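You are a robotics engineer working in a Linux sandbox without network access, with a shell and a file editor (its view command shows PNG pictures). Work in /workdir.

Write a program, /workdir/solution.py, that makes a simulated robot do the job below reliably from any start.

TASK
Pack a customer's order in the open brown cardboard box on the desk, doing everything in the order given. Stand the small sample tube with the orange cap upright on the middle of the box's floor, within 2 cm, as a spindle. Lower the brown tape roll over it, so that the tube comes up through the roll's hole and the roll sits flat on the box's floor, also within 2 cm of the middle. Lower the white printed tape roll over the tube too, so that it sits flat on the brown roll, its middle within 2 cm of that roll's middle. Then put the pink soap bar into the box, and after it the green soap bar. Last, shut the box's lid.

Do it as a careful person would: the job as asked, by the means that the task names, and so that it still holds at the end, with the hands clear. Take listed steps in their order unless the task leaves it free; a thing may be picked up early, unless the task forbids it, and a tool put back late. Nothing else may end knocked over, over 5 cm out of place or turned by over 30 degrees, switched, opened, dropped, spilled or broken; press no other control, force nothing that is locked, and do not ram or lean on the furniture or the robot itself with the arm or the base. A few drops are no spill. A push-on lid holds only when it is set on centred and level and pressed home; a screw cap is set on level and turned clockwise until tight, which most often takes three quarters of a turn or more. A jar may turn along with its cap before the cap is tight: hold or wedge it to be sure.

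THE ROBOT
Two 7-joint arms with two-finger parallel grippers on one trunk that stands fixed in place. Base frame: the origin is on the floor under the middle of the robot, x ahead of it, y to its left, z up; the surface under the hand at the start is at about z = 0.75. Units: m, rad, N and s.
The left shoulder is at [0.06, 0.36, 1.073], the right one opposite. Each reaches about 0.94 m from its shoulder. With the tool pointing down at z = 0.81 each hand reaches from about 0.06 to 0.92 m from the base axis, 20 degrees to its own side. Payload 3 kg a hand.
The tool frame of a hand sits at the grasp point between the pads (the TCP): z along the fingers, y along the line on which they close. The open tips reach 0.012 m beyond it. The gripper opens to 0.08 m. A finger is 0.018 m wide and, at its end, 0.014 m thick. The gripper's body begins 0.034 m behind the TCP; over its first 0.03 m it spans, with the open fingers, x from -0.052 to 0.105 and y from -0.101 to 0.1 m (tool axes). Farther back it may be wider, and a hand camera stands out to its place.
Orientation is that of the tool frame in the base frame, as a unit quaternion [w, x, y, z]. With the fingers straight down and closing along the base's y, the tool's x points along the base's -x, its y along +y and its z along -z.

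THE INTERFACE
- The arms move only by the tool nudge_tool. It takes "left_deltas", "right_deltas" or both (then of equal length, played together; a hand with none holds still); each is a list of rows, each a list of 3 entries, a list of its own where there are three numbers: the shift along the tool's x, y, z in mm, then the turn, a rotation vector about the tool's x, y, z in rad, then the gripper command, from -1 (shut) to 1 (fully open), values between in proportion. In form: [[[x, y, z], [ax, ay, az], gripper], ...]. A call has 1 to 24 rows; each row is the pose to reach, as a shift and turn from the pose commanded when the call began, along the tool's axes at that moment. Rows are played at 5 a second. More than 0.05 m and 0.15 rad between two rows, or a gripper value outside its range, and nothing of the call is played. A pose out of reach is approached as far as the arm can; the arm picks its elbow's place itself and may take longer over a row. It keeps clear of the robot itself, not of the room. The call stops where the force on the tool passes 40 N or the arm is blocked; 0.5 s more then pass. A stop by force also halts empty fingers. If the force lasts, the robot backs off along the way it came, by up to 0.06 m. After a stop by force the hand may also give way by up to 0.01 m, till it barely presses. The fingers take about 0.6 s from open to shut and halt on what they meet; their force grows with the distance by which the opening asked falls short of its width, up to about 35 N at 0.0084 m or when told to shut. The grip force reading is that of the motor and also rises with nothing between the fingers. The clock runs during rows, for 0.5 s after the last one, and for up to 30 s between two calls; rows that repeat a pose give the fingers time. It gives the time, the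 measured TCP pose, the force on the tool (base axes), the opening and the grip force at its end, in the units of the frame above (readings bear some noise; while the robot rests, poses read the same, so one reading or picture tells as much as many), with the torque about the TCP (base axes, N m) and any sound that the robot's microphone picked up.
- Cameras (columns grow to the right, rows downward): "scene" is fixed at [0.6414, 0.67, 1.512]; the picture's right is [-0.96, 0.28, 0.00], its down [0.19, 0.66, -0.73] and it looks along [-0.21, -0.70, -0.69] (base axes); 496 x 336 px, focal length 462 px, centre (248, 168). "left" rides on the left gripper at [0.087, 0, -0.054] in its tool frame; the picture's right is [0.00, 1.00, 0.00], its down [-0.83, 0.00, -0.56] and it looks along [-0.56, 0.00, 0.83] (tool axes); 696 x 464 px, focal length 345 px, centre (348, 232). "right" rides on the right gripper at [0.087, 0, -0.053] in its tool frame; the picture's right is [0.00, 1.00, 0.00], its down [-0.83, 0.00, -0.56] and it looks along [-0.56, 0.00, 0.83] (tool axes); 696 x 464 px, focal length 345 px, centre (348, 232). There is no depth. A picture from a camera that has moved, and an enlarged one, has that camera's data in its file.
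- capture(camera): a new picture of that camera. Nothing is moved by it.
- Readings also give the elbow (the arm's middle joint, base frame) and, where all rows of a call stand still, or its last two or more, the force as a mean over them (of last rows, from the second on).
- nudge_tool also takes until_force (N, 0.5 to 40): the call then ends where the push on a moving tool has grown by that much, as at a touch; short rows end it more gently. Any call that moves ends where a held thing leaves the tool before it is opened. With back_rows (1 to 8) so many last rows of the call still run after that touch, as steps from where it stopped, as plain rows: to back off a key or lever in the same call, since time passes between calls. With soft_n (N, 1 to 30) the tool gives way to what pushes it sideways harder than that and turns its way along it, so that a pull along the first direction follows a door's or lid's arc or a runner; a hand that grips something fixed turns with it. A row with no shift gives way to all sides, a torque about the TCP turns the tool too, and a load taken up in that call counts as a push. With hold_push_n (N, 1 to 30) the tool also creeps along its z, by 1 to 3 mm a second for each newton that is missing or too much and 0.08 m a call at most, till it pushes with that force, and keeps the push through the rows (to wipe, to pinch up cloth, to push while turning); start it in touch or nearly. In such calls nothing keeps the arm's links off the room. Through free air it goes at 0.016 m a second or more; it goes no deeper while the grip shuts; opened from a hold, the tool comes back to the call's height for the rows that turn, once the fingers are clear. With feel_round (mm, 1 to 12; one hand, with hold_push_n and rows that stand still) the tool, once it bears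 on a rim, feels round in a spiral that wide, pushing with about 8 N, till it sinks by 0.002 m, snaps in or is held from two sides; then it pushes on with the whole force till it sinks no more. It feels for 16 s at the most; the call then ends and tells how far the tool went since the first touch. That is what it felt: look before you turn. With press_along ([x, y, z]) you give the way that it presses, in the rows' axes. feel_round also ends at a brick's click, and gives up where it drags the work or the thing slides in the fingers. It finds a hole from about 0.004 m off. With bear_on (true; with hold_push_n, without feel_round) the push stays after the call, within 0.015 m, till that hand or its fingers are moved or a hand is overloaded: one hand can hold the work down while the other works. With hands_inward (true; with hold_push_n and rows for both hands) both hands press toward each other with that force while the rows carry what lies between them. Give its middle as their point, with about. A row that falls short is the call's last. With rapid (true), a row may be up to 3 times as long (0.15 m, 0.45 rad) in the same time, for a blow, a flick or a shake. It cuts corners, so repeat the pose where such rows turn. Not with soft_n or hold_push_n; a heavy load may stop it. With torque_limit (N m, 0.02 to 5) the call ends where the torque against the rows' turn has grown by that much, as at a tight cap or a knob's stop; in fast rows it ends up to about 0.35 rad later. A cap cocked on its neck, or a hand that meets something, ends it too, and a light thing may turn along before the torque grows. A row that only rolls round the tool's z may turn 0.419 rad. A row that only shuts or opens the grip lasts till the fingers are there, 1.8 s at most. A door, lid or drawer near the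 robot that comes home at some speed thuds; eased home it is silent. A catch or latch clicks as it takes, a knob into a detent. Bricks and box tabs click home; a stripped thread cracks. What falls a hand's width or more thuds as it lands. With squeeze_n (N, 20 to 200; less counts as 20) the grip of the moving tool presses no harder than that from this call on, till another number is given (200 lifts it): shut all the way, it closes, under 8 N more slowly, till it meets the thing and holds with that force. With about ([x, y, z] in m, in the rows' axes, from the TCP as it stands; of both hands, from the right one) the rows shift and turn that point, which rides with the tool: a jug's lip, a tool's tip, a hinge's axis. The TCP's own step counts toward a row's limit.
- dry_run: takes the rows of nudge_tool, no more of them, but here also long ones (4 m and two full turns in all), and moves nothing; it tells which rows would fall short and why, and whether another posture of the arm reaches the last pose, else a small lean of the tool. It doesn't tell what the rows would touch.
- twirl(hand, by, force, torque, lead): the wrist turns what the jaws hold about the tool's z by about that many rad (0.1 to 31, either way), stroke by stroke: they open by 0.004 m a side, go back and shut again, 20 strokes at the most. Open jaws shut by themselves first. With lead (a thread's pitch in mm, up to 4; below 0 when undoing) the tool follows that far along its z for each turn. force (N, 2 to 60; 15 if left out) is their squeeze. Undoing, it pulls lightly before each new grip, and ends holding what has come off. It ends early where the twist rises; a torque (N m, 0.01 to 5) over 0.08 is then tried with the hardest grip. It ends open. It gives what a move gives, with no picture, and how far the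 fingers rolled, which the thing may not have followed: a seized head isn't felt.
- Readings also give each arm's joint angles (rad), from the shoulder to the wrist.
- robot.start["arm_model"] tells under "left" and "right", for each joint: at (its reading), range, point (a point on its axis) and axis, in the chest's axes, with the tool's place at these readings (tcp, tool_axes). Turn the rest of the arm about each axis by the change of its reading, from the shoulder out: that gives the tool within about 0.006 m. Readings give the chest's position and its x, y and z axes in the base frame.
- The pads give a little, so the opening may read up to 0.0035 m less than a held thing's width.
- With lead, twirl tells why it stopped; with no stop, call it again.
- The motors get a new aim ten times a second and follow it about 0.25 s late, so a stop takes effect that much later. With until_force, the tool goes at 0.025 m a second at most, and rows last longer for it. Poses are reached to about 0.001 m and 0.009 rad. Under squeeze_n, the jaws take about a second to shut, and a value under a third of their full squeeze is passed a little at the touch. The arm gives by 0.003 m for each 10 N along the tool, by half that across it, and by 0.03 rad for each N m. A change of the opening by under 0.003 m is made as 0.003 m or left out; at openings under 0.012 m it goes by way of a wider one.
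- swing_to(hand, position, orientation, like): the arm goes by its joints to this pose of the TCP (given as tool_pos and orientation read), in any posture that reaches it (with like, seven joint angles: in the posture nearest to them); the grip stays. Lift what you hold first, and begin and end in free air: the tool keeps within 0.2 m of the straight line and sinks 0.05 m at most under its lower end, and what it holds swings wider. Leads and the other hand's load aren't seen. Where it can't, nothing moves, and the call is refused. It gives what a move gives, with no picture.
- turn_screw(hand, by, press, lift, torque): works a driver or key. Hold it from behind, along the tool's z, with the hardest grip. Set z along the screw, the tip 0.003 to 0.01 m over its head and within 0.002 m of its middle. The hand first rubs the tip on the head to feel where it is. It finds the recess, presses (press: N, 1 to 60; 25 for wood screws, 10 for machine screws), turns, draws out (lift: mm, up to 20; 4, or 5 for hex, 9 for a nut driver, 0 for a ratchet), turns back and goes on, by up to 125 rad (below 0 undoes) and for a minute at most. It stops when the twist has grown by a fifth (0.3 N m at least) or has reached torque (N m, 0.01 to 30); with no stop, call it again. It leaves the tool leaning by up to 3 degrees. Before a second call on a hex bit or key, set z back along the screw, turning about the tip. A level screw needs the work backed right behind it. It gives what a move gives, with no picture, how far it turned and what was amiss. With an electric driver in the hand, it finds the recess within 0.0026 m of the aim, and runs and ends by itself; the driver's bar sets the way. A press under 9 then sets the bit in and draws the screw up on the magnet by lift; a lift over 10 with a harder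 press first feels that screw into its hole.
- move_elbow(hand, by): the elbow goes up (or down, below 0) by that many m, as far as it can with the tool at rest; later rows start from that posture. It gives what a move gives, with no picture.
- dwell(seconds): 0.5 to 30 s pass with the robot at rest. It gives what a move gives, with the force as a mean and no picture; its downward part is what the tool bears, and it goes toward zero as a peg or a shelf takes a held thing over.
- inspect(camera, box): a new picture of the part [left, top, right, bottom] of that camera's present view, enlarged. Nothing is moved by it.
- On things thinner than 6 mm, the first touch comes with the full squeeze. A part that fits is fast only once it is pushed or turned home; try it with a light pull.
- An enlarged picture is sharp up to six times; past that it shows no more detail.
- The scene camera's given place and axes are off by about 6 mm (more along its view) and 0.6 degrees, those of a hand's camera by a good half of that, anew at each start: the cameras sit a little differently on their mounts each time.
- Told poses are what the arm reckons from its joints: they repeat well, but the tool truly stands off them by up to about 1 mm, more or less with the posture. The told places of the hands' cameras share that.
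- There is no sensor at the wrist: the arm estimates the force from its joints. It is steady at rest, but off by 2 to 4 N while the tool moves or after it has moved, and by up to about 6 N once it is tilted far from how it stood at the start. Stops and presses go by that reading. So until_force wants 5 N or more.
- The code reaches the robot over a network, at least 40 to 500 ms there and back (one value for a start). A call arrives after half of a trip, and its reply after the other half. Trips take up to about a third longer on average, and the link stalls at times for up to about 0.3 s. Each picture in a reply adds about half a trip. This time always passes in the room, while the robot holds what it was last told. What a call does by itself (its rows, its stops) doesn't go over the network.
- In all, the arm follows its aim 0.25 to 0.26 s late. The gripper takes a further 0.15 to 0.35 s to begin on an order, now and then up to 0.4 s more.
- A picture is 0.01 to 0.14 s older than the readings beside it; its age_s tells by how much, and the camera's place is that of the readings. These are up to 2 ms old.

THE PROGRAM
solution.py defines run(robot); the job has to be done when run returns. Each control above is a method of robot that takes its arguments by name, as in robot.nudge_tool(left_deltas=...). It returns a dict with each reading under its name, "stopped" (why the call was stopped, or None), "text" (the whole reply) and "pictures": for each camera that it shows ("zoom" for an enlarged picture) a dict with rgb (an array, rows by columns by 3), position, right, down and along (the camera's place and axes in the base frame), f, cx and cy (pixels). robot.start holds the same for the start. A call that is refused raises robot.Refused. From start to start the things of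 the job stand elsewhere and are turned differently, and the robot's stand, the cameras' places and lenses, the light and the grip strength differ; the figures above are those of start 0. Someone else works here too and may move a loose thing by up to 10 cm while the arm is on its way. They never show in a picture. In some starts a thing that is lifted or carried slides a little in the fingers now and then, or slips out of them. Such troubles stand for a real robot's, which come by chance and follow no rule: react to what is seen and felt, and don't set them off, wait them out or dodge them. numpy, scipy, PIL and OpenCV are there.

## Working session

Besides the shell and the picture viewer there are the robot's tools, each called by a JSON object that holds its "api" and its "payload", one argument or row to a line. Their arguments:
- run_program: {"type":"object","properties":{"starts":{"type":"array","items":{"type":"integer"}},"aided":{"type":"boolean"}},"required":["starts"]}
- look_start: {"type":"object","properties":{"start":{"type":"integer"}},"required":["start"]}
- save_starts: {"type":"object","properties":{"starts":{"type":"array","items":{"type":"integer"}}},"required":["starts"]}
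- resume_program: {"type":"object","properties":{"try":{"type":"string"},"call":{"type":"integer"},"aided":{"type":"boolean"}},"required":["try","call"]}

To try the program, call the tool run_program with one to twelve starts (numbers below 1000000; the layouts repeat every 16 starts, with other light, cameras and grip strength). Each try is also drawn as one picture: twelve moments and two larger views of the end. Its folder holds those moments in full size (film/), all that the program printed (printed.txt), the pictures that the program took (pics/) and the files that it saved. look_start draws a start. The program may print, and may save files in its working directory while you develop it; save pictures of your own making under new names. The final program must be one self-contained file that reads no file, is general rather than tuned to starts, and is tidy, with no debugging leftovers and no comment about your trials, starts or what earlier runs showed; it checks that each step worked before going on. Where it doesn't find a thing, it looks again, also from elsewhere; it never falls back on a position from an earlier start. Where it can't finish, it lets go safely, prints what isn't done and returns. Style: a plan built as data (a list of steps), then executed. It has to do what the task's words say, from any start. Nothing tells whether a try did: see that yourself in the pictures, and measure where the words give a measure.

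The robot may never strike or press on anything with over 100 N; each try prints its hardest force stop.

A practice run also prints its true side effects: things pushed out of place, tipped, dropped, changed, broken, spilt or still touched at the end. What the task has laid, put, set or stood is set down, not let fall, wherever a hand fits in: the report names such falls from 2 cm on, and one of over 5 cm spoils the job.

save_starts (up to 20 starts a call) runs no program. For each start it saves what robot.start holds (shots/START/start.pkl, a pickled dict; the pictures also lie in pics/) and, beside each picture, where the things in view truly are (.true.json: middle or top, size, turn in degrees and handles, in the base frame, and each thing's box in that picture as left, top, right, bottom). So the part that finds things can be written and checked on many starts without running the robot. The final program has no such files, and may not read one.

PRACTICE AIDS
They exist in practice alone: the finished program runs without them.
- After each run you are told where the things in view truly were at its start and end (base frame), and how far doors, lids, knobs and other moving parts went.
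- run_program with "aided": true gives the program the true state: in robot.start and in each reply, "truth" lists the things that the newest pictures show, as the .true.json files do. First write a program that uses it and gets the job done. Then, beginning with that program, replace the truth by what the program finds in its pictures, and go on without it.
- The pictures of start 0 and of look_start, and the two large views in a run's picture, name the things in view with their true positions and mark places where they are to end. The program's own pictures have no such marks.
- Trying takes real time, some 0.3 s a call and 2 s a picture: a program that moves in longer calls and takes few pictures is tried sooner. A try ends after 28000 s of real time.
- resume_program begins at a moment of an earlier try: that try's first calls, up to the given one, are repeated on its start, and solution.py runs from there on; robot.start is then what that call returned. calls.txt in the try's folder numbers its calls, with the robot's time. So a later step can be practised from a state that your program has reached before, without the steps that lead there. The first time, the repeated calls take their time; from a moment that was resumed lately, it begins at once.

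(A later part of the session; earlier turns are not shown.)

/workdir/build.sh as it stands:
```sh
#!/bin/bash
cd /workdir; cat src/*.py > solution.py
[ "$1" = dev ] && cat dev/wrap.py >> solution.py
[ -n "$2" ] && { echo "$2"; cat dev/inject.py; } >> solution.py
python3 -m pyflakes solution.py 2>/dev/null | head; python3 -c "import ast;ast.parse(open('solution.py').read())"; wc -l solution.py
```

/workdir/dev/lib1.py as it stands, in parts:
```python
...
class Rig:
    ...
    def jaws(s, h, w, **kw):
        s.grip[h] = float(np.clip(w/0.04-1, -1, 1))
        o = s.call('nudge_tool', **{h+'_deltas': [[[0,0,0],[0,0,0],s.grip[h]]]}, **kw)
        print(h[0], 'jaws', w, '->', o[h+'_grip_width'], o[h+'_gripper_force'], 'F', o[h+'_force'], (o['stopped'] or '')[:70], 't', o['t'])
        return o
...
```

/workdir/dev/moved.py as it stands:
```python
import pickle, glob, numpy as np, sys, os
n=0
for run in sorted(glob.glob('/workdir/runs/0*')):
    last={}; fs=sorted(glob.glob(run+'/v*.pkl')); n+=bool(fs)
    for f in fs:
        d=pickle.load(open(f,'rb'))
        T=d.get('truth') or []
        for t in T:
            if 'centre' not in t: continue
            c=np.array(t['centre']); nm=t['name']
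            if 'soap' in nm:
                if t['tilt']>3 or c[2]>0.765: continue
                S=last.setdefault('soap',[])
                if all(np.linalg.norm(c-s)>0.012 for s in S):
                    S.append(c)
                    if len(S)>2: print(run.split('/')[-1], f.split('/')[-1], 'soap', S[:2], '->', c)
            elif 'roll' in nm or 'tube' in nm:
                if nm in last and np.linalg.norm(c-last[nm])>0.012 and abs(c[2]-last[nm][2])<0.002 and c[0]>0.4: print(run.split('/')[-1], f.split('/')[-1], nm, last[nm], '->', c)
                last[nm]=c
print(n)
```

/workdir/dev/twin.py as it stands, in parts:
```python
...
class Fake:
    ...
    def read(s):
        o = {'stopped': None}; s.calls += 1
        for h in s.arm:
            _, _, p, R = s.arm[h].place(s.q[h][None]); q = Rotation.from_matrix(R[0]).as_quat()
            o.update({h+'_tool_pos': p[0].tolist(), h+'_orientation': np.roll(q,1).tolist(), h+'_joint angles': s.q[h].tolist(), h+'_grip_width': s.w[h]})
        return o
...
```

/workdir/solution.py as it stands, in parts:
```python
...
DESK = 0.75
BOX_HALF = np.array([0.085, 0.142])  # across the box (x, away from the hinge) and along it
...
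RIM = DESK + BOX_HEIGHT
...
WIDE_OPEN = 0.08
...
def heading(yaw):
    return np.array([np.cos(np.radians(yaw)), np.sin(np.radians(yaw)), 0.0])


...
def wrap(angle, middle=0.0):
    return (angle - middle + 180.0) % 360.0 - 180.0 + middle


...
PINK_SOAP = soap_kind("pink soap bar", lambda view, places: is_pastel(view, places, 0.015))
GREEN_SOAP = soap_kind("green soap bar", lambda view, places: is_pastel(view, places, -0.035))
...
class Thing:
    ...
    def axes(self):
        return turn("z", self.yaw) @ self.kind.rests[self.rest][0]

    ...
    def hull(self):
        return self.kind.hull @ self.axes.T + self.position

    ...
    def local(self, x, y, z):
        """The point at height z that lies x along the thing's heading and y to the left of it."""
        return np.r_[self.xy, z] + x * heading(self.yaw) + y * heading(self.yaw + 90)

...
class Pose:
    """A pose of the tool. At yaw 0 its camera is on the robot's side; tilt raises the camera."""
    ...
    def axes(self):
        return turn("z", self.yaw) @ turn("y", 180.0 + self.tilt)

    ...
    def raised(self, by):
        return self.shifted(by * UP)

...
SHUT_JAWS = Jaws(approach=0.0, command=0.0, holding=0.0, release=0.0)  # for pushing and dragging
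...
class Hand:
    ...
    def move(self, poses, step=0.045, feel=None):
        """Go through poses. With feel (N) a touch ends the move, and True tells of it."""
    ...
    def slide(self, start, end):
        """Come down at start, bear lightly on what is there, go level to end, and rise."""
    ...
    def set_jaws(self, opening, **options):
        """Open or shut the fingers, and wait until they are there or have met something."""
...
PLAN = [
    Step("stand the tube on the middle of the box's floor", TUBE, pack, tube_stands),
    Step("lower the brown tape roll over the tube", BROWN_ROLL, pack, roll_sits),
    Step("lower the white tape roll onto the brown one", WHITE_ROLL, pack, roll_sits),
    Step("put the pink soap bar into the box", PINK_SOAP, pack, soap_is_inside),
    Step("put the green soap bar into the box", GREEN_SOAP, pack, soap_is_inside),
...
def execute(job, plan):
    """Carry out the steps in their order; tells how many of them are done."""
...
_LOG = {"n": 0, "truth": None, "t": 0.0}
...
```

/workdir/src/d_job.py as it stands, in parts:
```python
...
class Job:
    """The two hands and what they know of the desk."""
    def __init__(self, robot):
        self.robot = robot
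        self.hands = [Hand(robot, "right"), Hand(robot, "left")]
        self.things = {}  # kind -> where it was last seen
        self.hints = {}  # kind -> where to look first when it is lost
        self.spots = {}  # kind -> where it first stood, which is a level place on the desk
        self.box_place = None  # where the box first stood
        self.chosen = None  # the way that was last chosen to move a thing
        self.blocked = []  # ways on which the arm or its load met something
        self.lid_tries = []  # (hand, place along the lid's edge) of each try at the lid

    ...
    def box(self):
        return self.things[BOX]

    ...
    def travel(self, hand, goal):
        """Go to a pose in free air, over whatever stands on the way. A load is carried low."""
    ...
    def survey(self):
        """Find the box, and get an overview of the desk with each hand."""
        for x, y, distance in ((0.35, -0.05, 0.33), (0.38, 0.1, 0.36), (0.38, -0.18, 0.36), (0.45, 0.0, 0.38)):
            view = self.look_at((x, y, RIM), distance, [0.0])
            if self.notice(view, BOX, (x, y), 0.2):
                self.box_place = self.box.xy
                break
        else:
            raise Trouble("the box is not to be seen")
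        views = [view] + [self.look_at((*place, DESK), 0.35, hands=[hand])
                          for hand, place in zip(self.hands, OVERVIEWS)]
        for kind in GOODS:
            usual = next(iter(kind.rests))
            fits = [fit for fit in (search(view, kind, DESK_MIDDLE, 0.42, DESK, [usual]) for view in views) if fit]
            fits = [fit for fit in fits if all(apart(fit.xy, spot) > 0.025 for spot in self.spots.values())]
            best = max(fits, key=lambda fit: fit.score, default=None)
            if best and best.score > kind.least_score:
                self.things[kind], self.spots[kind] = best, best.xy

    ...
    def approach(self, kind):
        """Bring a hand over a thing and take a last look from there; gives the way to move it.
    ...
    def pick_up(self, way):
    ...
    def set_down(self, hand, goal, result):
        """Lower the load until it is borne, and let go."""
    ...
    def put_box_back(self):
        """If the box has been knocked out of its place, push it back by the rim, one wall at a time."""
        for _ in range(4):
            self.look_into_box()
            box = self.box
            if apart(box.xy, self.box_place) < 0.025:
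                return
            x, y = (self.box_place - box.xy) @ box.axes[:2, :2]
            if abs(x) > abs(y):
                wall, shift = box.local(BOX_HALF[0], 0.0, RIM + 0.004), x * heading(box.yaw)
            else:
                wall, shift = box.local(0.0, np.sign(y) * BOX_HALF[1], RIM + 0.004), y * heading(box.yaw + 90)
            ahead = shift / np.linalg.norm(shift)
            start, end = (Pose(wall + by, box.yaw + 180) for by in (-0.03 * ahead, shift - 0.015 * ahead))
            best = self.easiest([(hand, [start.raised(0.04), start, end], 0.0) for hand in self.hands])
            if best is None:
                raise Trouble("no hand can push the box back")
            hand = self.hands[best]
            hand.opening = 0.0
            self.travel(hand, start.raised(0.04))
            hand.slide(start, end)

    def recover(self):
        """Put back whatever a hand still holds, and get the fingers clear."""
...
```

```bash
cd /workdir && python3 dev/moved.py | cut -c1-220 | tail -40; cat runs/020_start106/printed.txt; cat runs/020_start104/printed.txt | head -20
```

```text
009_start36 v036.pkl brown tape roll [0.472 0.075 0.938] -> [0.495 0.27  0.938]
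009_start36 v037.pkl brown tape roll [0.495 0.27  0.938] -> [0.691 0.275 0.938]
009_start36 v038.pkl brown tape roll [0.691 0.275 0.938] -> [0.545 0.441 0.939]
009_start36 v045.pkl brown tape roll [ 0.359 -0.141  0.938] -> [0.696 0.09  0.936]
009_start36 v046.pkl brown tape roll [0.696 0.09  0.936] -> [ 0.69  -0.081  0.937]
009_start36 v047.pkl brown tape roll [ 0.69  -0.081  0.937] -> [ 0.49  -0.12   0.937]
009_start36 v048.pkl brown tape roll [ 0.49  -0.12   0.937] -> [0.473 0.075 0.938]
009_start36 v049.pkl brown tape roll [0.473 0.075 0.938] -> [0.494 0.27  0.937]
009_start36 v050.pkl brown tape roll [0.494 0.27  0.937] -> [0.692 0.273 0.937]
009_start36 v051.pkl brown tape roll [0.692 0.273 0.937] -> [0.544 0.44  0.938]
009_start36 v058.pkl brown tape roll [ 0.359 -0.142  0.937] -> [0.695 0.091 0.936]
009_start36 v059.pkl brown tape roll [0.695 0.091 0.936] -> [ 0.689 -0.081  0.937]
009_start36 v060.pkl brown tape roll [ 0.689 -0.081  0.937] -> [ 0.491 -0.114  0.938]
009_start36 v061.pkl brown tape roll [ 0.491 -0.114  0.938] -> [0.469 0.08  0.937]
009_start36 v062.pkl brown tape roll [0.469 0.08  0.937] -> [0.491 0.274 0.938]
009_start36 v063.pkl brown tape roll [0.491 0.274 0.938] -> [0.691 0.274 0.938]
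009_start36 v064.pkl brown tape roll [0.691 0.274 0.938] -> [0.545 0.442 0.937]
011_start35 v016.pkl soap [array([0.722, 0.086, 0.762]), array([ 0.701, -0.094,  0.762])] -> [0.517 0.295 0.762]
011_start35 v023.pkl soap [array([0.722, 0.086, 0.762]), array([ 0.701, -0.094,  0.762])] -> [ 0.615 -0.073  0.762]
011_start36 v048.pkl soap [array([0.731, 0.146, 0.762]), array([ 0.712, -0.11 ,  0.762])] -> [0.558 0.041 0.762]
014_start36 v021.pkl soap [array([0.731, 0.146, 0.762]), array([ 0.712, -0.11 ,  0.762])] -> [0.562 0.041 0.762]
014_start37 v020.pkl soap [array([0.726, 0.083, 0.762]), array([ 0.733, -0.032,  0.762])] -> [0.509 0.33  0.762]
014_start37 v025.pkl soap [array([0.726, 0.083, 0.762]), array([ 0.733, -0.032,  0.762])] -> [ 0.539 -0.097  0.762]
014_start38 v016.pkl soap [array([0.705, 0.079, 0.762]), array([ 0.707, -0.083,  0.762])] -> [ 0.565 -0.032  0.762]
014_start39 v016.pkl soap [array([0.713, 0.086, 0.762]), array([ 0.741, -0.047,  0.762])] -> [0.526 0.306 0.762]
014_start39 v021.pkl soap [array([0.713, 0.086, 0.762]), array([ 0.741, -0.047,  0.762])] -> [ 0.569 -0.034  0.762]
014_start40 v016.pkl soap [array([0.687, 0.123, 0.762]), array([ 0.677, -0.073,  0.762])] -> [0.519 0.3   0.762]
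016_start45 v020.pkl soap [array([0.733, 0.144, 0.762]), array([ 0.684, -0.032,  0.762])] -> [ 0.589 -0.044  0.762]
017_start57 v010.pkl emulsion sample tube [ 0.437 -0.081  0.764] -> [0.669 0.119 0.764]
017_start59 v005.pkl emulsion sample tube [0.605 0.055 0.788] -> [ 0.49  -0.029  0.788]
017_start60 v011.pkl emulsion sample tube [ 0.49  -0.026  0.764] -> [0.629 0.111 0.764]
017_start60 v012.pkl emulsion sample tube [0.629 0.111 0.764] -> [0.616 0.035 0.764]
017_start63 v005.pkl emulsion sample tube [ 0.641 -0.068  0.788] -> [ 0.577 -0.072  0.788]
018_start67 v016.pkl soap [array([0.722, 0.086, 0.762]), array([ 0.701, -0.094,  0.762])] -> [0.713 0.097 0.762]
018_start67 v024.pkl soap [array([0.722, 0.086, 0.762]), array([ 0.701, -0.094,  0.762])] -> [0.605 0.127 0.762]
018_start70 v016.pkl soap [array([0.705, 0.079, 0.762]), array([ 0.707, -0.083,  0.762])] -> [0.675 0.109 0.762]
018_start70 v022.pkl soap [array([0.705, 0.079, 0.762]), array([ 0.707, -0.083,  0.762])] -> [0.593 0.04  0.762]
024_start72 v005.pkl soap [array([0.687, 0.123, 0.762]), array([ 0.677, -0.073,  0.762])] -> [0.63  0.122 0.762]
024_start72 v006.pkl soap [array([0.687, 0.123, 0.762]), array([ 0.677, -0.073,  0.762])] -> [0.571 0.123 0.762]
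56
Trouble with 'stand the tube on the middle of the box's floor': the tube slipped out of the fingers.
Trouble with 'stand the tube on the middle of the box's floor': no hand can get at the tube.
Done: stand the tube on the middle of the box's floor.
Done: lower the brown tape roll over the tube.
Done: lower the white tape roll onto the brown one.
Done: put the pink soap bar into the box.
Done: put the green soap bar into the box.
Done: shut the lid.
Trouble with 'stand the tube on the middle of the box's floor': the tube slipped out of the fingers.
Done: stand the tube on the middle of the box's floor.
Done: lower the brown tape roll over the tube.
Done: lower the white tape roll onto the brown one.
Trouble with 'put the pink soap bar into the box': the pink soap bar slipped out of the fingers.
Trouble with 'put the pink soap bar into the box': no hand can get at the pink soap bar.
Trouble with 'put the pink soap bar into the box': no hand can get at the pink soap bar.
Trouble with 'put the pink soap bar into the box': no hand can get at the pink soap bar.
Trouble with 'put the pink soap bar into the box': no hand can get at the pink soap bar.
Trouble with 'put the pink soap bar into the box': no hand can get at the pink soap bar.
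Trouble with 'put the pink soap bar into the box': no hand can get at the pink soap bar.
Trouble with 'put the pink soap bar into the box': no hand can get at the pink soap bar.
Not done: put the pink soap bar into the box.
Not done: put the green soap bar into the box.
Not done: shut the lid.
```

View /workdir/runs/020_start106/film.png

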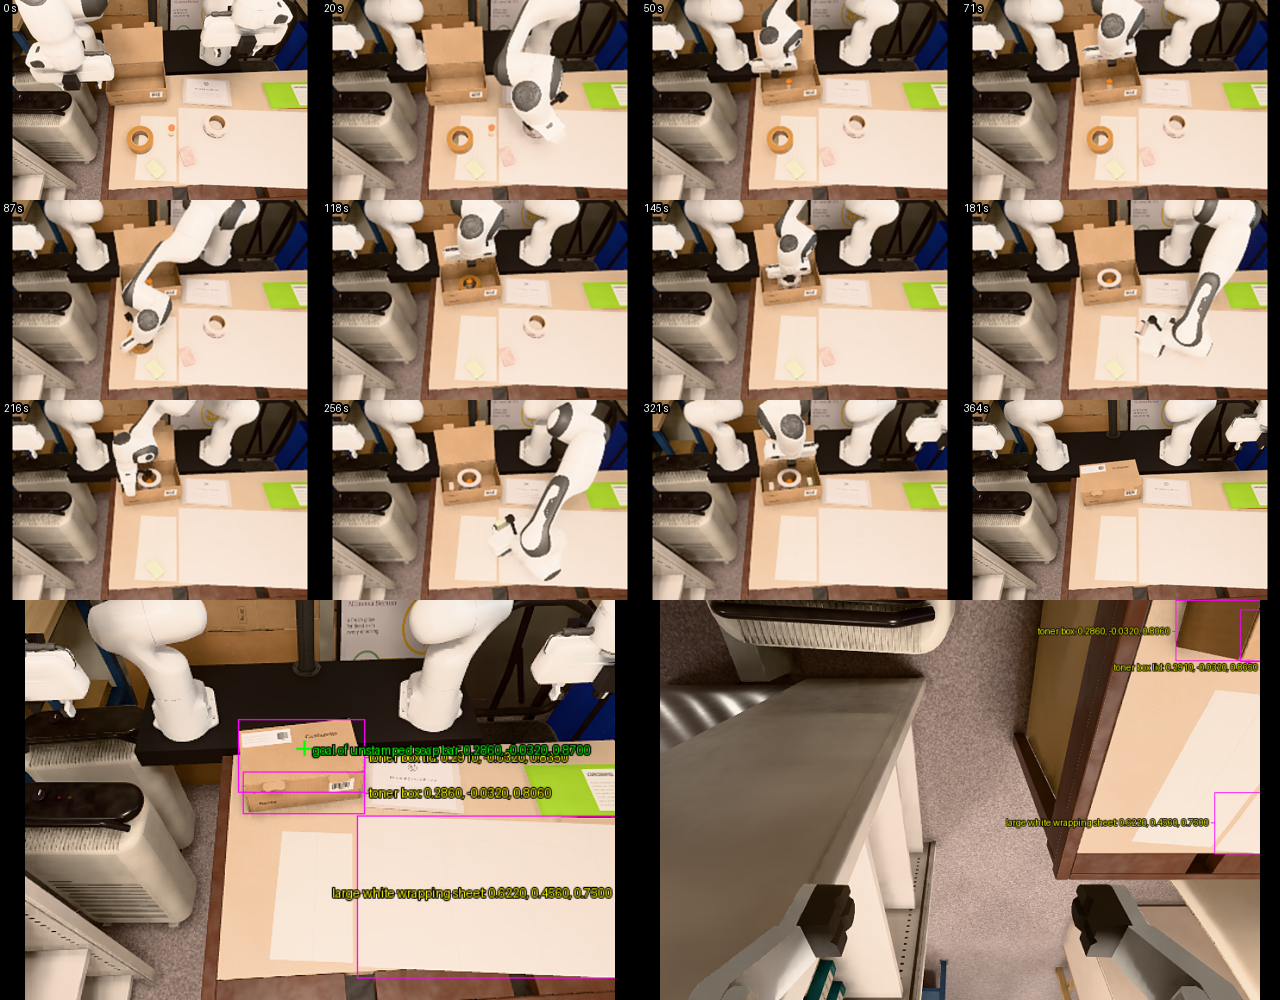

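```bash
cd /workdir && python3 - <<'E'
p='src/d_job.py'; s=open(p).read()
s=s.replace("        self.box_place = None  # where the box first stood\n","")
s=s.replace("                self.box_place = self.box.xy\n","")
s=s.replace('''push it back by the rim, one wall at a time."""
        for _ in range(4):''','''push it back by the rim, one wall at a time."""
        place = self.box.xy
        for _ in range(4):''')
s=s.replace("self.box_place","place")
open(p,'w').write(s)
E
grep -n "place" src/d_job.py | sed -n 1,40p | grep -n "box" ; grep -h Trouble runs/020_start1*/printed.txt | sort | uniq -c
cat > dev/walltest.py <<'E'

# ================================================================ development: drop bars against the box, again and again
_CYCLES = 5
def _test(robot):
    job = Job(robot); job.survey(); execute(job, PLAN[:3])
    rng = np.random.default_rng(int(robot.start["pictures"]["scene"]["rgb"].sum()))
    kinds = [PINK_SOAP, GREEN_SOAP]
    def state(xy):
        T = [t for t in robot.capture(camera="scene")["truth"] if "centre" in t and "soap" in t["name"]]
        return [(np.round((np.array(t["centre"][:2]) - job.box.xy) @ job.box.axes[:2, :2] - [0.085, 0], 3).tolist(), t["centre"][2], t.get("yaw")) for t in T]
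    def fetch(kind):
        seq = []
        for _ in range(6):
            try:
                for _ in range(5):
                    way = job.approach(kind); t = way.thing
                    fam = "drag" if way.jaws is SHUT_JAWS else "box" if way.result.level > DESK else "stand" if way.result.rest != t.rest else "shift"
                    seq.append(f"{fam}[{t.rest[:3]} {((t.hull[:, :2] - job.box.xy) @ heading(job.box.yaw)[:2]).min() - 0.085:.3f} {(t.yaw - job.box.yaw) % 180:.0f}]{way.hand.name[0]}{wrap(way.grip.yaw - job.box.yaw):.0f}/{way.grip.tilt:.0f}/{way.jaws.holding}")
                    if way.jaws is SHUT_JAWS:
                        way.hand.slide(way.grip, way.goal); continue
                    job.pick_up(way)
                    if way.result.level > DESK: return way, seq
                    job.travel(way.hand, way.goal.raised(0.04)); job.set_down(way.hand, way.goal, way.result)
            except (Trouble, robot.Refused) as trouble:
                seq.append(f"<{trouble}>")
                if isinstance(trouble, Blocked) and job.chosen: job.blocked.append(job.chosen)
                job.recover(); job.put_box_back()
        return None, seq
    for cycle in range(_CYCLES + 1):
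        way, seq = fetch(kinds[0]); print(f"Cycle {cycle} t={_LOG['t']:.0f} v{_LOG['n']}", "OK" if way else "FAILED", *seq); job.blocked.clear()
        if way is None:
            job.things.pop(kinds.pop(0), None)
            if not kinds: break
            continue
        hand = way.hand
        if cycle == _CYCLES:
            job.recover(); break
        at = job.box.local(BOX_HALF[0] + rng.uniform(0.028, 0.05), rng.uniform(-0.07, 0.12), RIM + rng.uniform(0.0, 0.05))
        pose = Pose(at, way.goal.yaw + rng.uniform(-45, 45), rng.uniform(-15, 25))
        try: job.travel(hand, pose.raised(0.03)); hand.move([pose])
        except Trouble as trouble: print("  while carrying:", trouble)
        hand.set_jaws(WIDE_OPEN); job.recover(); print("Dropped", state(at))
    for hand in job.hands: job.travel(hand, hand.home)
_run = _test
E
./build.sh dev && cat dev/walltest.py >> solution.py
```

```text
5:104:            thing = refine(view, replace(thing, level=FLOOR if self.in_box(thing.xy) else DESK))
9:142:                        self.things[kind] = replace(thing, xy=thing.xy + self.box.xy - before.xy)
11:153:        for place in ([self.hints[kind]] if kind in self.hints else []) + [*CLOSER_LOOKS, self.box.xy]:
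14:172:        """Take an upright thing by its top, to go to its place in the box."""
25:355:        """If the box has been knocked out of its place, push it back by the rim, one wall at a time."""
26:356:        place = self.box.xy
27:360:            if apart(box.xy, place) < 0.025:
28:362:            x, y = (place - box.xy) @ box.axes[:2, :2]
      7 Trouble with 'put the pink soap bar into the box': no hand can get at the pink soap bar.
      1 Trouble with 'put the pink soap bar into the box': the pink soap bar slipped out of the fingers.
      1 Trouble with 'stand the tube on the middle of the box's floor': no hand can get at the tube.
      1 Trouble with 'stand the tube on the middle of the box's floor': the box has been moved.
      2 Trouble with 'stand the tube on the middle of the box's floor': the tube slipped out of the fingers.
1448 solution.py
```

```bash
cd /workdir && tail -5 solution.py && grep -c "_CYCLES" solution.py && grep -n "box_place" src/*.py solution.py
```

```text
        try: job.travel(hand, pose.raised(0.03)); hand.move([pose])
        except Trouble as trouble: print("  while carrying:", trouble)
        hand.set_jaws(WIDE_OPEN); job.recover(); print("Dropped", state(at))
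    for hand in job.hands: job.travel(hand, hand.home)
_run = _test
3
```

{"api": "run_program", "payload": {
  "starts": [8,5],
  "aided": true
}}

```text
start 8: the program ran to its end; ended at 623 s after 340 calls; force stops 0; side effects: none; picture: runs/029_start8/film.png
truly, at the start (base frame, m): emulsion sample tube middle [0.556, 0.038, 0.788], turned -134.0 degrees; toner box top [0.288, -0.098, 0.754], turned 92.0 degrees; brown tape roll middle [0.522, -0.078, 0.774], turned 51.0 degrees; printed tape roll middle [0.517, 0.299, 0.774], turned -66.0 degrees; unstamped soap bar middle [0.687, 0.123, 0.762], turned -78.0 degrees; toner box middle [0.288, -0.098, 0.806], turned 92.0 degrees; unstamped soap bar middle [0.677, -0.073, 0.762], turned -45.0 degrees; toner box lid middle [0.157, -0.102, 0.94], turned to 120.0 degrees (shut 0.0, open 130.0)
truly, at the end (base frame, m): brown tape roll middle [0.271, -0.102, 0.778], turned 40.0 degrees; printed tape roll middle [0.27, -0.103, 0.826], turned -48.0 degrees; unstamped soap bar middle [0.601, 0.21, 0.788], turned 46.0 degrees; toner box middle [0.268, -0.103, 0.806], turned 97.0 degrees; unstamped soap bar middle [0.677, -0.073, 0.762], turned -45.0 degrees; toner box lid middle [0.137, -0.119, 0.94], turned to 120.2 degrees (shut 0.0, open 130.0); large white wrapping sheet middle [0.622, 0.455, 0.75], its own corners [[0.764, 0.069, 0.75], [0.837, 0.805, 0.75], [0.479, 0.841, 0.751], [0.406, 0.104, 0.75]], 100% lying open
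truly, parts that move: toner box lid turns from 0 (shut) to 130 (open) degrees: 120 at the start, 120 to 120.2 on the way, 120.2 at the end
Trouble with 'stand the tube on the middle of the box's floor': the tube slipped out of the fingers.
Trouble with 'stand the tube on the middle of the box's floor': the tube slipped out of the fingers.
Cycle 0 t=260 v22 OK stand[lyi 0.287 100]l-80/-15/0.052 box[upr 0.143 118]l-62/0/0.052
Dropped [([0.02, 0.188], 0.765, -80.0), ([0.304, 0.015], 0.762, -45.0)]
Cycle 1 t=344 v25 OK stand[lyi -0.010 98]r98/42/0.052 box[upr 0.150 146]l146/0/0.052
Dropped [([-0.045, 0.218], 0.765, 157.0), ([0.304, 0.015], 0.762, -45.0)]
Cycle 2 t=435 v29 OK shift[lyi -0.088 155]l65/45/0.076 stand[lyi 0.198 178]l-2/42/0.052 box[upr 0.165 27]l-153/0/0.052
Dropped [([0.176, 0.118], 0.788, -128.0), ([0.304, 0.015], 0.762, -45.0)]
Cycle 3 t=461 v31 OK box[upr 0.149 50]l-130/0/0.052
Dropped [([0.115, 0.01], 0.762, -141.0), ([0.304, 0.015], 0.762, -45.0)]
Cycle 4 t=526 v34 OK stand[lyi 0.070 37]l-143/-15/0.052 box[upr 0.208 88]l-92/0/0.052
Dropped [([0.027, 0.148], 0.762, -85.0), ([0.304, 0.015], 0.762, -45.0)]
Cycle 5 t=608 v37 OK stand[lyi -0.000 94]r94/42/0.052 box[upr 0.208 59]l-121/0/0.052
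END done=3 t=623 cpu=90

start 5: the program ran to its end; ended at 1051 s after 608 calls; force stops 0; side effects: soap bar on the floor; picture: runs/029_start5/film.png
truly, at the start (base frame, m): emulsion sample tube middle [0.469, -0.086, 0.788], turned -175.0 degrees; toner box top [0.336, -0.139, 0.754], turned 93.0 degrees; brown tape roll middle [0.58, -0.032, 0.774], turned 126.0 degrees; printed tape roll middle [0.51, 0.329, 0.774], turned -153.0 degrees; unstamped soap bar middle [0.726, 0.083, 0.762], turned 121.0 degrees; toner box middle [0.336, -0.139, 0.806], turned 93.0 degrees; unstamped soap bar middle [0.733, -0.032, 0.762], turned 46.0 degrees; toner box lid middle [0.205, -0.146, 0.94], turned to 120.0 degrees (shut 0.0, open 130.0)
truly, at the end (base frame, m): emulsion sample tube middle [0.338, -0.139, 0.791], turned -175.0 degrees; brown tape roll middle [0.336, -0.139, 0.778], turned 97.0 degrees; printed tape roll middle [0.336, -0.14, 0.826], turned -140.0 degrees; unstamped soap bar middle [0.755, -0.385, 0.038], turned 19.0 degrees; toner box middle [0.336, -0.139, 0.806], turned 93.0 degrees; unstamped soap bar middle [0.622, 0.151, 0.788], turned -64.0 degrees; toner box lid middle [0.205, -0.146, 0.94], turned to 120.1 degrees (shut 0.0, open 130.0); large white wrapping sheet middle [0.622, 0.455, 0.75], its own corners [[0.765, 0.07, 0.75], [0.836, 0.806, 0.75], [0.478, 0.841, 0.751], [0.407, 0.104, 0.75]], 100% lying open
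truly, parts that move: toner box lid turns from 0 (shut) to 130 (open) degrees: 120 at the start, 120 to 120.1 on the way, 120.1 at the end
Cycle 0 t=214 v16 OK stand[lyi 0.277 118]l-62/-15/0.052 box[upr 0.111 57]l-123/0/0.052
Dropped [([0.032, -0.029], 0.788, 37.0), ([0.317, 0.085], 0.762, 46.0)]
Cycle 1 t=283 v19 OK shift[upr 0.004 105]l15/30/0.024 box[upr 0.192 147]l-33/0/0.052
Dropped [([0.046, 0.081], 0.788, 136.0), ([0.317, 0.085], 0.762, 46.0)]
Cycle 2 t=377 v23 OK shift[upr 0.020 89]r-1/30/0.024 box[upr 0.193 27]l-153/0/0.052
Dropped [([0.055, -0.003], 0.788, -155.0), ([0.317, 0.085], 0.762, 46.0)]
Cycle 3 t=460 v26 OK shift[upr 0.029 113]r23/45/0.024 box[upr 0.188 85]l-95/0/0.052
Dropped [([0.319, -0.268], 0.038, 19.0), ([0.317, 0.085], 0.762, 46.0)]
Cycle 4 t=990 v129 FAILED stand[lyi 0.359 85]r85/-15/0.052 <the fingers missed the pink soap bar> <the pink soap bar is not to be seen> stand[lyi -0.147 0]l0/42/0.052 <the fingers missed the pink soap bar> stand[lyi -0.148 0]l0/42/0.052 <the fingers missed the pink soap bar> <the pink soap bar is not to be seen> <the pink soap bar is not to be seen>
Cycle 5 t=1036 v131 OK stand[lyi 0.275 43]l43/-15/0.052 box[upr 0.189 57]l57/0/0.052
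END done=3 t=1051 cpu=228
```

```bash
cd /workdir && sed -n 1,110p runs/029_start8/log.txt | cut -c1-190
```

```text
    calibrated left [-1.7  1.   2.8  0.1 -0.1 -0.1]
    v1 box upr r=0.200 s=0.54 [ 0.29  -0.098] yaw 2 err [ 2.1 -0.3] z [0.75, 0.863] tilt 0
    calibrated right [ 3.5 -2.1 -5.4  0.2 -0.  -0.7]
    v1 tube upr r=0.420 s=0.65 [0.558 0.037] yaw 0 err [ 2.1 -0.7] z [0.75, 0.825] tilt 0
    v2 tube upr r=0.420 s=0.61 [0.556 0.036] yaw 0 err [ 0.5 -1.6] z [0.75, 0.825] tilt 0
    v1 brown upr r=0.420 s=0.65 [ 0.524 -0.079] yaw 0 err [ 2.2 -1.1] z [0.75, 0.798] tilt 0
    v2 brown upr r=0.420 s=0.78 [ 0.521 -0.079] yaw 0 err [-0.8 -1. ] z [0.75, 0.798] tilt 0
    v1 white upr r=0.420 s=0.48 [0.52  0.298] yaw 0 err [ 3.  -1.4] z [0.75, 0.798] tilt 0
    v3 white upr r=0.420 s=0.76 [0.516 0.298] yaw 0 err [-0.6 -1.1] z [0.75, 0.798] tilt 0
    v2 pink  lyi r=0.420 s=0.42 [0.687 0.122] yaw 100 err [ 0.1 -0.6] z [0.75, 0.774] tilt 0
    v3 pink  lyi r=0.420 s=0.68 [0.686 0.121] yaw 102 err [-1.1 -2.2] z [0.75, 0.774] tilt 0
    v2 green lyi r=0.420 s=0.74 [ 0.677 -0.074] yaw 135 err [-0.3 -1. ] z [0.75, 0.774] tilt 0
  [26] way tube left grip [0.558 0.037 0.815] -43/15 -> [ 0.29  -0.098  0.819] 2/15 cpu 0.2
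    v4 brown upr r=0.008 s=0.70 [ 0.521 -0.08 ] yaw 0 err [-1. -2.] z [0.75, 0.798] tilt 0
    v4 brown upr r=0.110 s=0.70 [ 0.521 -0.08 ] yaw 0 err [-1. -2.] z [0.75, 0.798] tilt 0
    v4 pink  lyi r=0.008 s=0.60 [0.687 0.122] yaw 102 err [ 0.2 -1.5] z [0.75, 0.774] tilt 0
    v4 pink  lyi r=0.110 s=0.60 [0.687 0.122] yaw 102 err [ 0.2 -1.5] z [0.75, 0.774] tilt 0
    v4 green lyi r=0.008 s=0.58 [ 0.678 -0.076] yaw 136 err [ 1.  -2.8] z [0.75, 0.774] tilt 0
    v4 green lyi r=0.110 s=0.58 [ 0.678 -0.076] yaw 136 err [ 1.  -2.8] z [0.75, 0.774] tilt 0
    v4 tube upr r=0.008 s=0.76 [0.555 0.037] yaw 0 err [-0.7 -0.6] z [0.75, 0.825] tilt 0
    v4 tube upr r=0.110 s=0.76 [0.555 0.037] yaw 0 err [-0.7 -0.6] z [0.75, 0.825] tilt 0
  [36] way tube left grip [0.555 0.037 0.815] -43/15 -> [ 0.29  -0.098  0.819] 2/15 cpu 0.2
    [46] l [0.5551 0.0373 0.8153] w=0.029 F=[-0.4, -1.5, 0.4]  
    [47] l [0.5552 0.0375 0.8153] w=0.029 F=[1.0, -0.3, 0.6]  
    [48] l [0.5547 0.0369 0.866 ] w=0.0 F=[1.5, -0.6, 0.3] stopped in row 3 (left hand): the held thing  
Trouble with 'stand the tube on the middle of the box's floor': the tube slipped out of the fingers.
    [49] l [0.5548 0.0368 0.8663] w=0.04 F=[1.5, -0.7, 0.2]  
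    v5 box upr r=0.130 s=0.51 [ 0.284 -0.098] yaw 2 err [-3.6  0. ] z [0.75, 0.863] tilt 0
    v6 tube upr r=0.250 s=0.73 [0.557 0.036] yaw 0 err [0.6 0.1] z [0.75, 0.825] tilt 0
  [62] way tube left grip [0.557 0.036 0.815] 32/15 -> [ 0.284 -0.098  0.819] 2/15 cpu 2.0
    v7 brown upr r=0.008 s=0.83 [ 0.522 -0.077] yaw 0 err [-0.4  0.9] z [0.75, 0.798] tilt 0
    v7 brown upr r=0.110 s=0.83 [ 0.522 -0.077] yaw 0 err [-0.4  0.9] z [0.75, 0.798] tilt 0
    v7 pink  lyi r=0.008 s=0.54 [0.689 0.124] yaw 101 err [1.7 1. ] z [0.75, 0.774] tilt 0
    v7 pink  lyi r=0.110 s=0.54 [0.689 0.124] yaw 101 err [1.7 1. ] z [0.75, 0.774] tilt 0
    v7 green lyi r=0.008 s=0.70 [ 0.678 -0.072] yaw 135 err [0.7 0.5] z [0.75, 0.774] tilt 0
    v7 green lyi r=0.110 s=0.71 [ 0.678 -0.073] yaw 135 err [0.6 0.5] z [0.75, 0.774] tilt 0
    v7 tube upr r=0.008 s=0.76 [0.556 0.036] yaw 0 err [0.1 0.3] z [0.75, 0.825] tilt 0
    v7 tube upr r=0.110 s=0.76 [0.556 0.036] yaw 0 err [0.1 0.3] z [0.75, 0.825] tilt 0
  [66] way tube left grip [0.556 0.036 0.815] 32/15 -> [ 0.284 -0.098  0.819] 2/15 cpu 0.2
    [77] l [0.5564 0.0364 0.8149] w=0.0281 F=[-0.6, -0.6, 1.3]  
    [78] l [0.5563 0.0362 0.8149] w=0.0281 F=[-0.3, -0.3, 2.5]  
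    [79] l [0.5561 0.0363 0.8651] w=0.0182 F=[-1.0, -0.9, -0.1] stopped in row 3 (left hand): the held thing  
Trouble with 'stand the tube on the middle of the box's floor': the tube slipped out of the fingers.
    [80] l [0.5561 0.0362 0.8651] w=0.04 F=[-1.0, -1.0, 0.1]  
    v8 box upr r=0.130 s=0.57 [ 0.29  -0.098] yaw 2 err [ 1.8 -0.2] z [0.75, 0.863] tilt 0
    v9 tube upr r=0.250 s=0.72 [0.557 0.035] yaw 0 err [ 0.7 -0.2] z [0.75, 0.825] tilt 0
  [93] way tube left grip [0.557 0.035 0.815] 32/15 -> [ 0.29  -0.098  0.819] 2/15 cpu 1.4
    v10 brown upr r=0.008 s=0.86 [ 0.522 -0.077] yaw 0 err [0.1 0.6] z [0.75, 0.798] tilt 0
    v10 brown upr r=0.110 s=0.86 [ 0.522 -0.077] yaw 0 err [0.1 0.6] z [0.75, 0.798] tilt 0
    v10 pink  lyi r=0.008 s=0.54 [0.689 0.124] yaw 101 err [2.4 1.1] z [0.75, 0.774] tilt 0
    v10 pink  lyi r=0.110 s=0.54 [0.689 0.124] yaw 101 err [2.4 1.1] z [0.75, 0.774] tilt 0
    v10 green lyi r=0.008 s=0.71 [ 0.678 -0.073] yaw 135 err [1.5 0.2] z [0.75, 0.774] tilt 0
    v10 green lyi r=0.110 s=0.71 [ 0.678 -0.073] yaw 135 err [1.5 0.2] z [0.75, 0.774] tilt 0
    v10 tube upr r=0.008 s=0.75 [0.556 0.035] yaw 0 err [ 0.4 -0.2] z [0.75, 0.825] tilt 0
    v10 tube upr r=0.110 s=0.75 [0.556 0.035] yaw 0 err [ 0.4 -0.2] z [0.75, 0.825] tilt 0
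  [97] way tube left grip [0.556 0.035 0.815] 32/15 -> [ 0.29  -0.098  0.819] 2/15 cpu 0.2
    [107] l [0.5569 0.0346 0.8151] w=0.0281 F=[-0.1, 1.2, 1.7]  
    [108] l [0.557  0.035  0.8152] w=0.0281 F=[0.6, 0.3, 0.7]  
    v11 box upr r=0.110 s=0.65 [ 0.289 -0.098] yaw 2 err [0.7 0.1] z [0.75, 0.863] tilt 0
    [124] l [ 0.2907 -0.0988  0.8189] w=0.0281 F=[0.7, 0.5, 0.7] stopped in row 6 (left hand): the force on th 
    [125] l [ 0.2906 -0.0988  0.8189] w=0.04 F=[0.8, 0.6, 0.6]  
    v12 box upr r=0.130 s=0.57 [ 0.289 -0.098] yaw 2 err [ 1.4 -0.3] z [0.75, 0.863] tilt 0
    v12 tube upr r=0.140 s=0.89 [ 0.291 -0.1  ] yaw 0 err [ 0.5 -0.5] z [0.754, 0.829] tilt 0
Done: stand the tube on the middle of the box's floor.
  [129] way brown left grip [ 0.522 -0.077  0.797] 17/15 -> [ 0.289 -0.098  0.801] 2/15 cpu 0.2
    v13 brown upr r=0.008 s=0.79 [ 0.521 -0.078] yaw 0 err [-0.6  0. ] z [0.75, 0.798] tilt 0
    v13 brown upr r=0.110 s=0.79 [ 0.521 -0.078] yaw 0 err [-0.6  0. ] z [0.75, 0.798] tilt 0
  [137] way brown left grip [ 0.521 -0.078  0.797] 17/15 -> [ 0.289 -0.098  0.801] 2/15 cpu 0.2
    [149] l [ 0.5218 -0.0778  0.7965] w=0.0416 F=[0.3, -0.4, 1.4]  
    [150] l [ 0.5218 -0.0778  0.7965] w=0.0416 F=[0.3, -0.4, 1.5]  
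    v14 tube upr r=0.020 s=0.88 [ 0.29  -0.099] yaw 0 err [-0.1  0.4] z [0.754, 0.829] tilt 0
    v15 box upr r=0.110 s=0.75 [ 0.289 -0.098] yaw 2 err [1.  0.2] z [0.75, 0.863] tilt 0
    [166] l [ 0.2899 -0.0985  0.8001] w=0.0419 F=[0.8, -0.4, 0.9] stopped in row 7 (left hand): the force on th 
    [168] l [ 0.2898 -0.0979  0.8001] w=0.035 F=[-0.3, 0.1, 2.0]  
    [170] l [ 0.2904 -0.0987  0.8222] w=0.0598 F=[0.5, 0.3, 0.5]  
    v16 box upr r=0.130 s=0.55 [ 0.289 -0.098] yaw 2 err [ 1.2 -0.5] z [0.75, 0.863] tilt 0
    v16 brown upr r=0.090 s=0.75 [ 0.291 -0.099] yaw 0 err [ 0.9 -0.7] z [0.754, 0.802] tilt 0
    v16 tube upr r=0.021 s=0.89 [ 0.291 -0.099] yaw 0 err [ 0.8 -0.3] z [0.754, 0.829] tilt 0
Done: lower the brown tape roll over the tube.
  [174] way white left grip [0.516 0.298 0.797] -13/15 -> [ 0.289 -0.098  0.849] 2/15 cpu 0.2
    v17 pink  lyi r=0.110 s=0.34 [0.615 0.132] yaw 86 err [-71.5   9.1] z [0.75, 0.774] tilt 0
    v17 white upr r=0.008 s=0.74 [0.517 0.299] yaw 0 err [ 0.2 -0.2] z [0.75, 0.798] tilt 0
    v17 white upr r=0.110 s=0.74 [0.517 0.299] yaw 0 err [ 0.2 -0.2] z [0.75, 0.798] tilt 0
  [179] way white left grip [0.517 0.299 0.797] -13/15 -> [ 0.289 -0.098  0.849] 2/15 cpu 0.1
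    [191] l [0.5175 0.2986 0.797 ] w=0.0412 F=[0.3, 0.2, 0.2]  
    [192] l [0.5175 0.2986 0.797 ] w=0.0412 F=[0.4, 0.3, 0.1]  
    v18 tube upr r=0.020 s=0.86 [ 0.29  -0.098] yaw 0 err [0.1 0.6] z [0.754, 0.829] tilt 0
    v19 box upr r=0.110 s=0.74 [ 0.289 -0.098] yaw 2 err [0.8 0.1] z [0.75, 0.863] tilt 0
    [208] l [ 0.2891 -0.0991  0.8488] w=0.0414 F=[0.1, 0.8, 1.6] stopped in row 6 (left hand): the force on th 
    [209] l [ 0.2889 -0.0988  0.8489] w=0.0345 F=[-1.0, -1.3, 1.1]  
    [212] l [ 0.2887 -0.0989  0.8705] w=0.0605 F=[0.5, -0.6, -1.2]  
    v20 box upr r=0.130 s=0.52 [ 0.289 -0.098] yaw 2 err [ 0.8 -0.2] z [0.75, 0.863] tilt 0
    v20 white upr r=0.090 s=0.58 [ 0.289 -0.099] yaw 0 err [ 0.8 -0.1] z [0.802, 0.85] tilt 0
    v20 tube upr r=0.021 s=0.91 [ 0.291 -0.099] yaw 0 err [ 0.6 -0.4] z [0.754, 0.829] tilt 0
Done: lower the white tape roll onto the brown one.
  [215] way pink  left grip [0.684 0.15  0.768] -79/-15 -> [0.54  0.162 0.814] -60/75 cpu 1.6
    v21 green lyi r=0.008 s=0.85 [ 0.676 -0.077] yaw 134 err [-1.4 -4.1] z [0.75, 0.774] tilt 0
    v21 green lyi r=0.110 s=0.85 [ 0.676 -0.077] yaw 134 err [-1.4 -4.1] z [0.75, 0.774] tilt 0
    v21 pink  lyi r=0.008 s=0.79 [0.686 0.122] yaw 102 err [-0.5 -1.3] z [0.75, 0.774] tilt 0
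    v21 pink  lyi r=0.110 s=0.79 [0.686 0.122] yaw 102 err [-0.5 -1.3] z [0.75, 0.774] tilt 0
  [222] way pink  left grip [0.681 0.147 0.768] -78/-15 -> [0.54  0.162 0.814] -60/75 cpu 1.7
    [232] l [0.6811 0.1472 0.7677] w=0.0522 F=[-0.5, -0.5, 0.2]  
    [233] l [0.6812 0.1472 0.7679] w=0.0522 F=[-1.5, -0.7, 0.6]  
    [242] l [0.5404 0.1621 0.8134] w=0.052 F=[3.4, 0.5, 3.1] stopped in row 7 (left hand): the force on th 
    [243] l [0.5404 0.1621 0.8133] w=0.063 F=[3.3, 0.6, 3.5]  
  [246] way pink  left grip [0.537 0.168 0.823] -60/0 -> [ 0.309 -0.196  0.827] 92/0 cpu 0.1
    v22 green lyi r=0.008 s=0.67 [ 0.677 -0.076] yaw 135 err [ 0.2 -3. ] z [0.75, 0.774] tilt 0
    v22 green lyi r=0.110 s=0.67 [ 0.677 -0.076] yaw 135 err [ 0.2 -3. ] z [0.75, 0.774] tilt 0
    v22 pink  upr r=0.008 s=0.74 [0.537 0.167] yaw 120 err [-0.7 -0.4] z [0.75, 0.826] tilt 90
    v22 pink  upr r=0.110 s=0.74 [0.537 0.167] yaw 120 err [-0.7 -0.4] z [0.75, 0.826] tilt 90
```

```bash
cd /workdir && grep -n "box upr r\|Cycle\|Dropped\|force\|way " runs/029_start8/log.txt | sed -n '30,140p' | cut -c1-200
```

```text
121:  [288] way pink  right grip [0.383 0.119 0.768] 99/42 -> [0.516 0.292 0.814] 90/-48 cpu 3.2
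125:  [298] way pink  right grip [0.385 0.118 0.768] 100/42 -> [0.542 0.165 0.814] 150/-48 cpu 1.0
128:    [316] r [0.5429 0.1646 0.8154] w=0.0522 F=[-3.0, -0.4, 1.6] stopped in row 6 (right hand): the force on t 
131:  [327] way pink  left grip [0.537 0.168 0.823] 150/0 -> [ 0.309 -0.196  0.827] 92/0 cpu 0.2
134:  [334] way pink  left grip [0.539 0.169 0.823] 147/0 -> [ 0.309 -0.196  0.827] 92/0 cpu 0.1
137:Cycle 1 t=344 v25 OK stand[lyi -0.010 98]r98/42/0.052 box[upr 0.150 146]l146/0/0.052
140:Dropped [([-0.045, 0.218], 0.765, 157.0), ([0.304, 0.015], 0.762, -45.0)]
143:  [363] way pink  left grip [0.323 0.125 0.768] 67/45 -> [0.601 0.209 0.768] 90/45 cpu 2.6
146:  [368] way pink  left grip [0.323 0.122 0.768] 67/45 -> [0.601 0.209 0.768] 90/45 cpu 1.7
149:    [387] l [0.6021 0.2096 0.7684] w=0.0761 F=[1.4, 0.1, -0.1] stopped in row 6 (left hand): the force on th 
151:  [390] way pink  left grip [0.627 0.209 0.768] 0/42 -> [0.563 0.04  0.814] -150/-48 cpu 1.8
154:  [396] way pink  left grip [0.629 0.208 0.768] -0/42 -> [0.563 0.04  0.814] -150/-48 cpu 1.7
157:    [417] l [0.5642 0.0397 0.8147] w=0.052 F=[1.1, 0.9, 2.6] stopped in row 6 (left hand): the force on th 
160:  [422] way pink  left grip [0.558 0.037 0.823] -150/0 -> [ 0.309 -0.196  0.827] 92/0 cpu 0.2
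165:  [425] way pink  left grip [0.557 0.038 0.823] -152/0 -> [ 0.309 -0.196  0.827] 92/0 cpu 0.1
168:Cycle 2 t=435 v29 OK shift[lyi -0.088 155]l65/45/0.076 stand[lyi 0.198 178]l-2/42/0.052 box[upr 0.165 27]l-153/0/0.052
173:Dropped [([0.176, 0.118], 0.788, -128.0), ([0.304, 0.015], 0.762, -45.0)]
175:  [447] way pink  left grip [0.545 0.027 0.823] -128/0 -> [ 0.309 -0.196  0.827] 92/0 cpu 1.1
180:  [450] way pink  left grip [0.546 0.027 0.823] -129/0 -> [ 0.309 -0.196  0.827] 92/0 cpu 0.1
183:Cycle 3 t=461 v31 OK box[upr 0.149 50]l-130/0/0.052
188:Dropped [([0.115, 0.01], 0.762, -141.0), ([0.304, 0.015], 0.762, -45.0)]
192:  [482] way pink  left grip [ 0.506 -0.067  0.768] -141/-15 -> [0.601 0.203 0.814] -90/75 cpu 3.5
195:  [488] way pink  left grip [ 0.507 -0.067  0.768] -141/-15 -> [0.601 0.203 0.814] -90/75 cpu 1.0
198:    [507] l [0.6012 0.2038 0.8126] w=0.0522 F=[1.1, -0.2, 1.7] stopped in row 7 (left hand): the force on th 
201:  [512] way pink  left grip [0.601 0.209 0.823] -90/0 -> [ 0.309 -0.196  0.827] 92/0 cpu 0.2
206:  [515] way pink  left grip [0.6   0.209 0.823] -90/0 -> [ 0.309 -0.196  0.827] 92/0 cpu 0.2
209:Cycle 4 t=526 v34 OK stand[lyi 0.070 37]l-143/-15/0.052 box[upr 0.208 88]l-92/0/0.052
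212:Dropped [([0.027, 0.148], 0.762, -85.0), ([0.304, 0.015], 0.762, -45.0)]
216:  [557] way pink  right grip [0.397 0.079 0.768] 95/42 -> [0.683 0.116 0.814] 60/-48 cpu 2.4
220:  [565] way pink  right grip [0.395 0.078 0.768] 95/42 -> [0.598 0.204 0.814] 60/-48 cpu 1.5
223:    [586] r [0.5979 0.2046 0.8142] w=0.052 F=[-0.9, -0.4, 3.0] stopped in row 7 (right hand): the force on t 
225:  [594] way pink  left grip [0.601 0.209 0.823] -120/0 -> [ 0.309 -0.196  0.827] 92/0 cpu 0.2
228:  [598] way pink  left grip [0.601 0.209 0.823] -119/0 -> [ 0.309 -0.196  0.827] 92/0 cpu 0.1
231:Cycle 5 t=608 v37 OK stand[lyi -0.000 94]r94/42/0.052 box[upr 0.208 59]l-121/0/0.052
232:    [614] l [0.6005 0.2095 0.823 ] w=0.0517 F=[-0.3, -0.9, 0.6] stopped in row 6 (left hand): the force on th 
```

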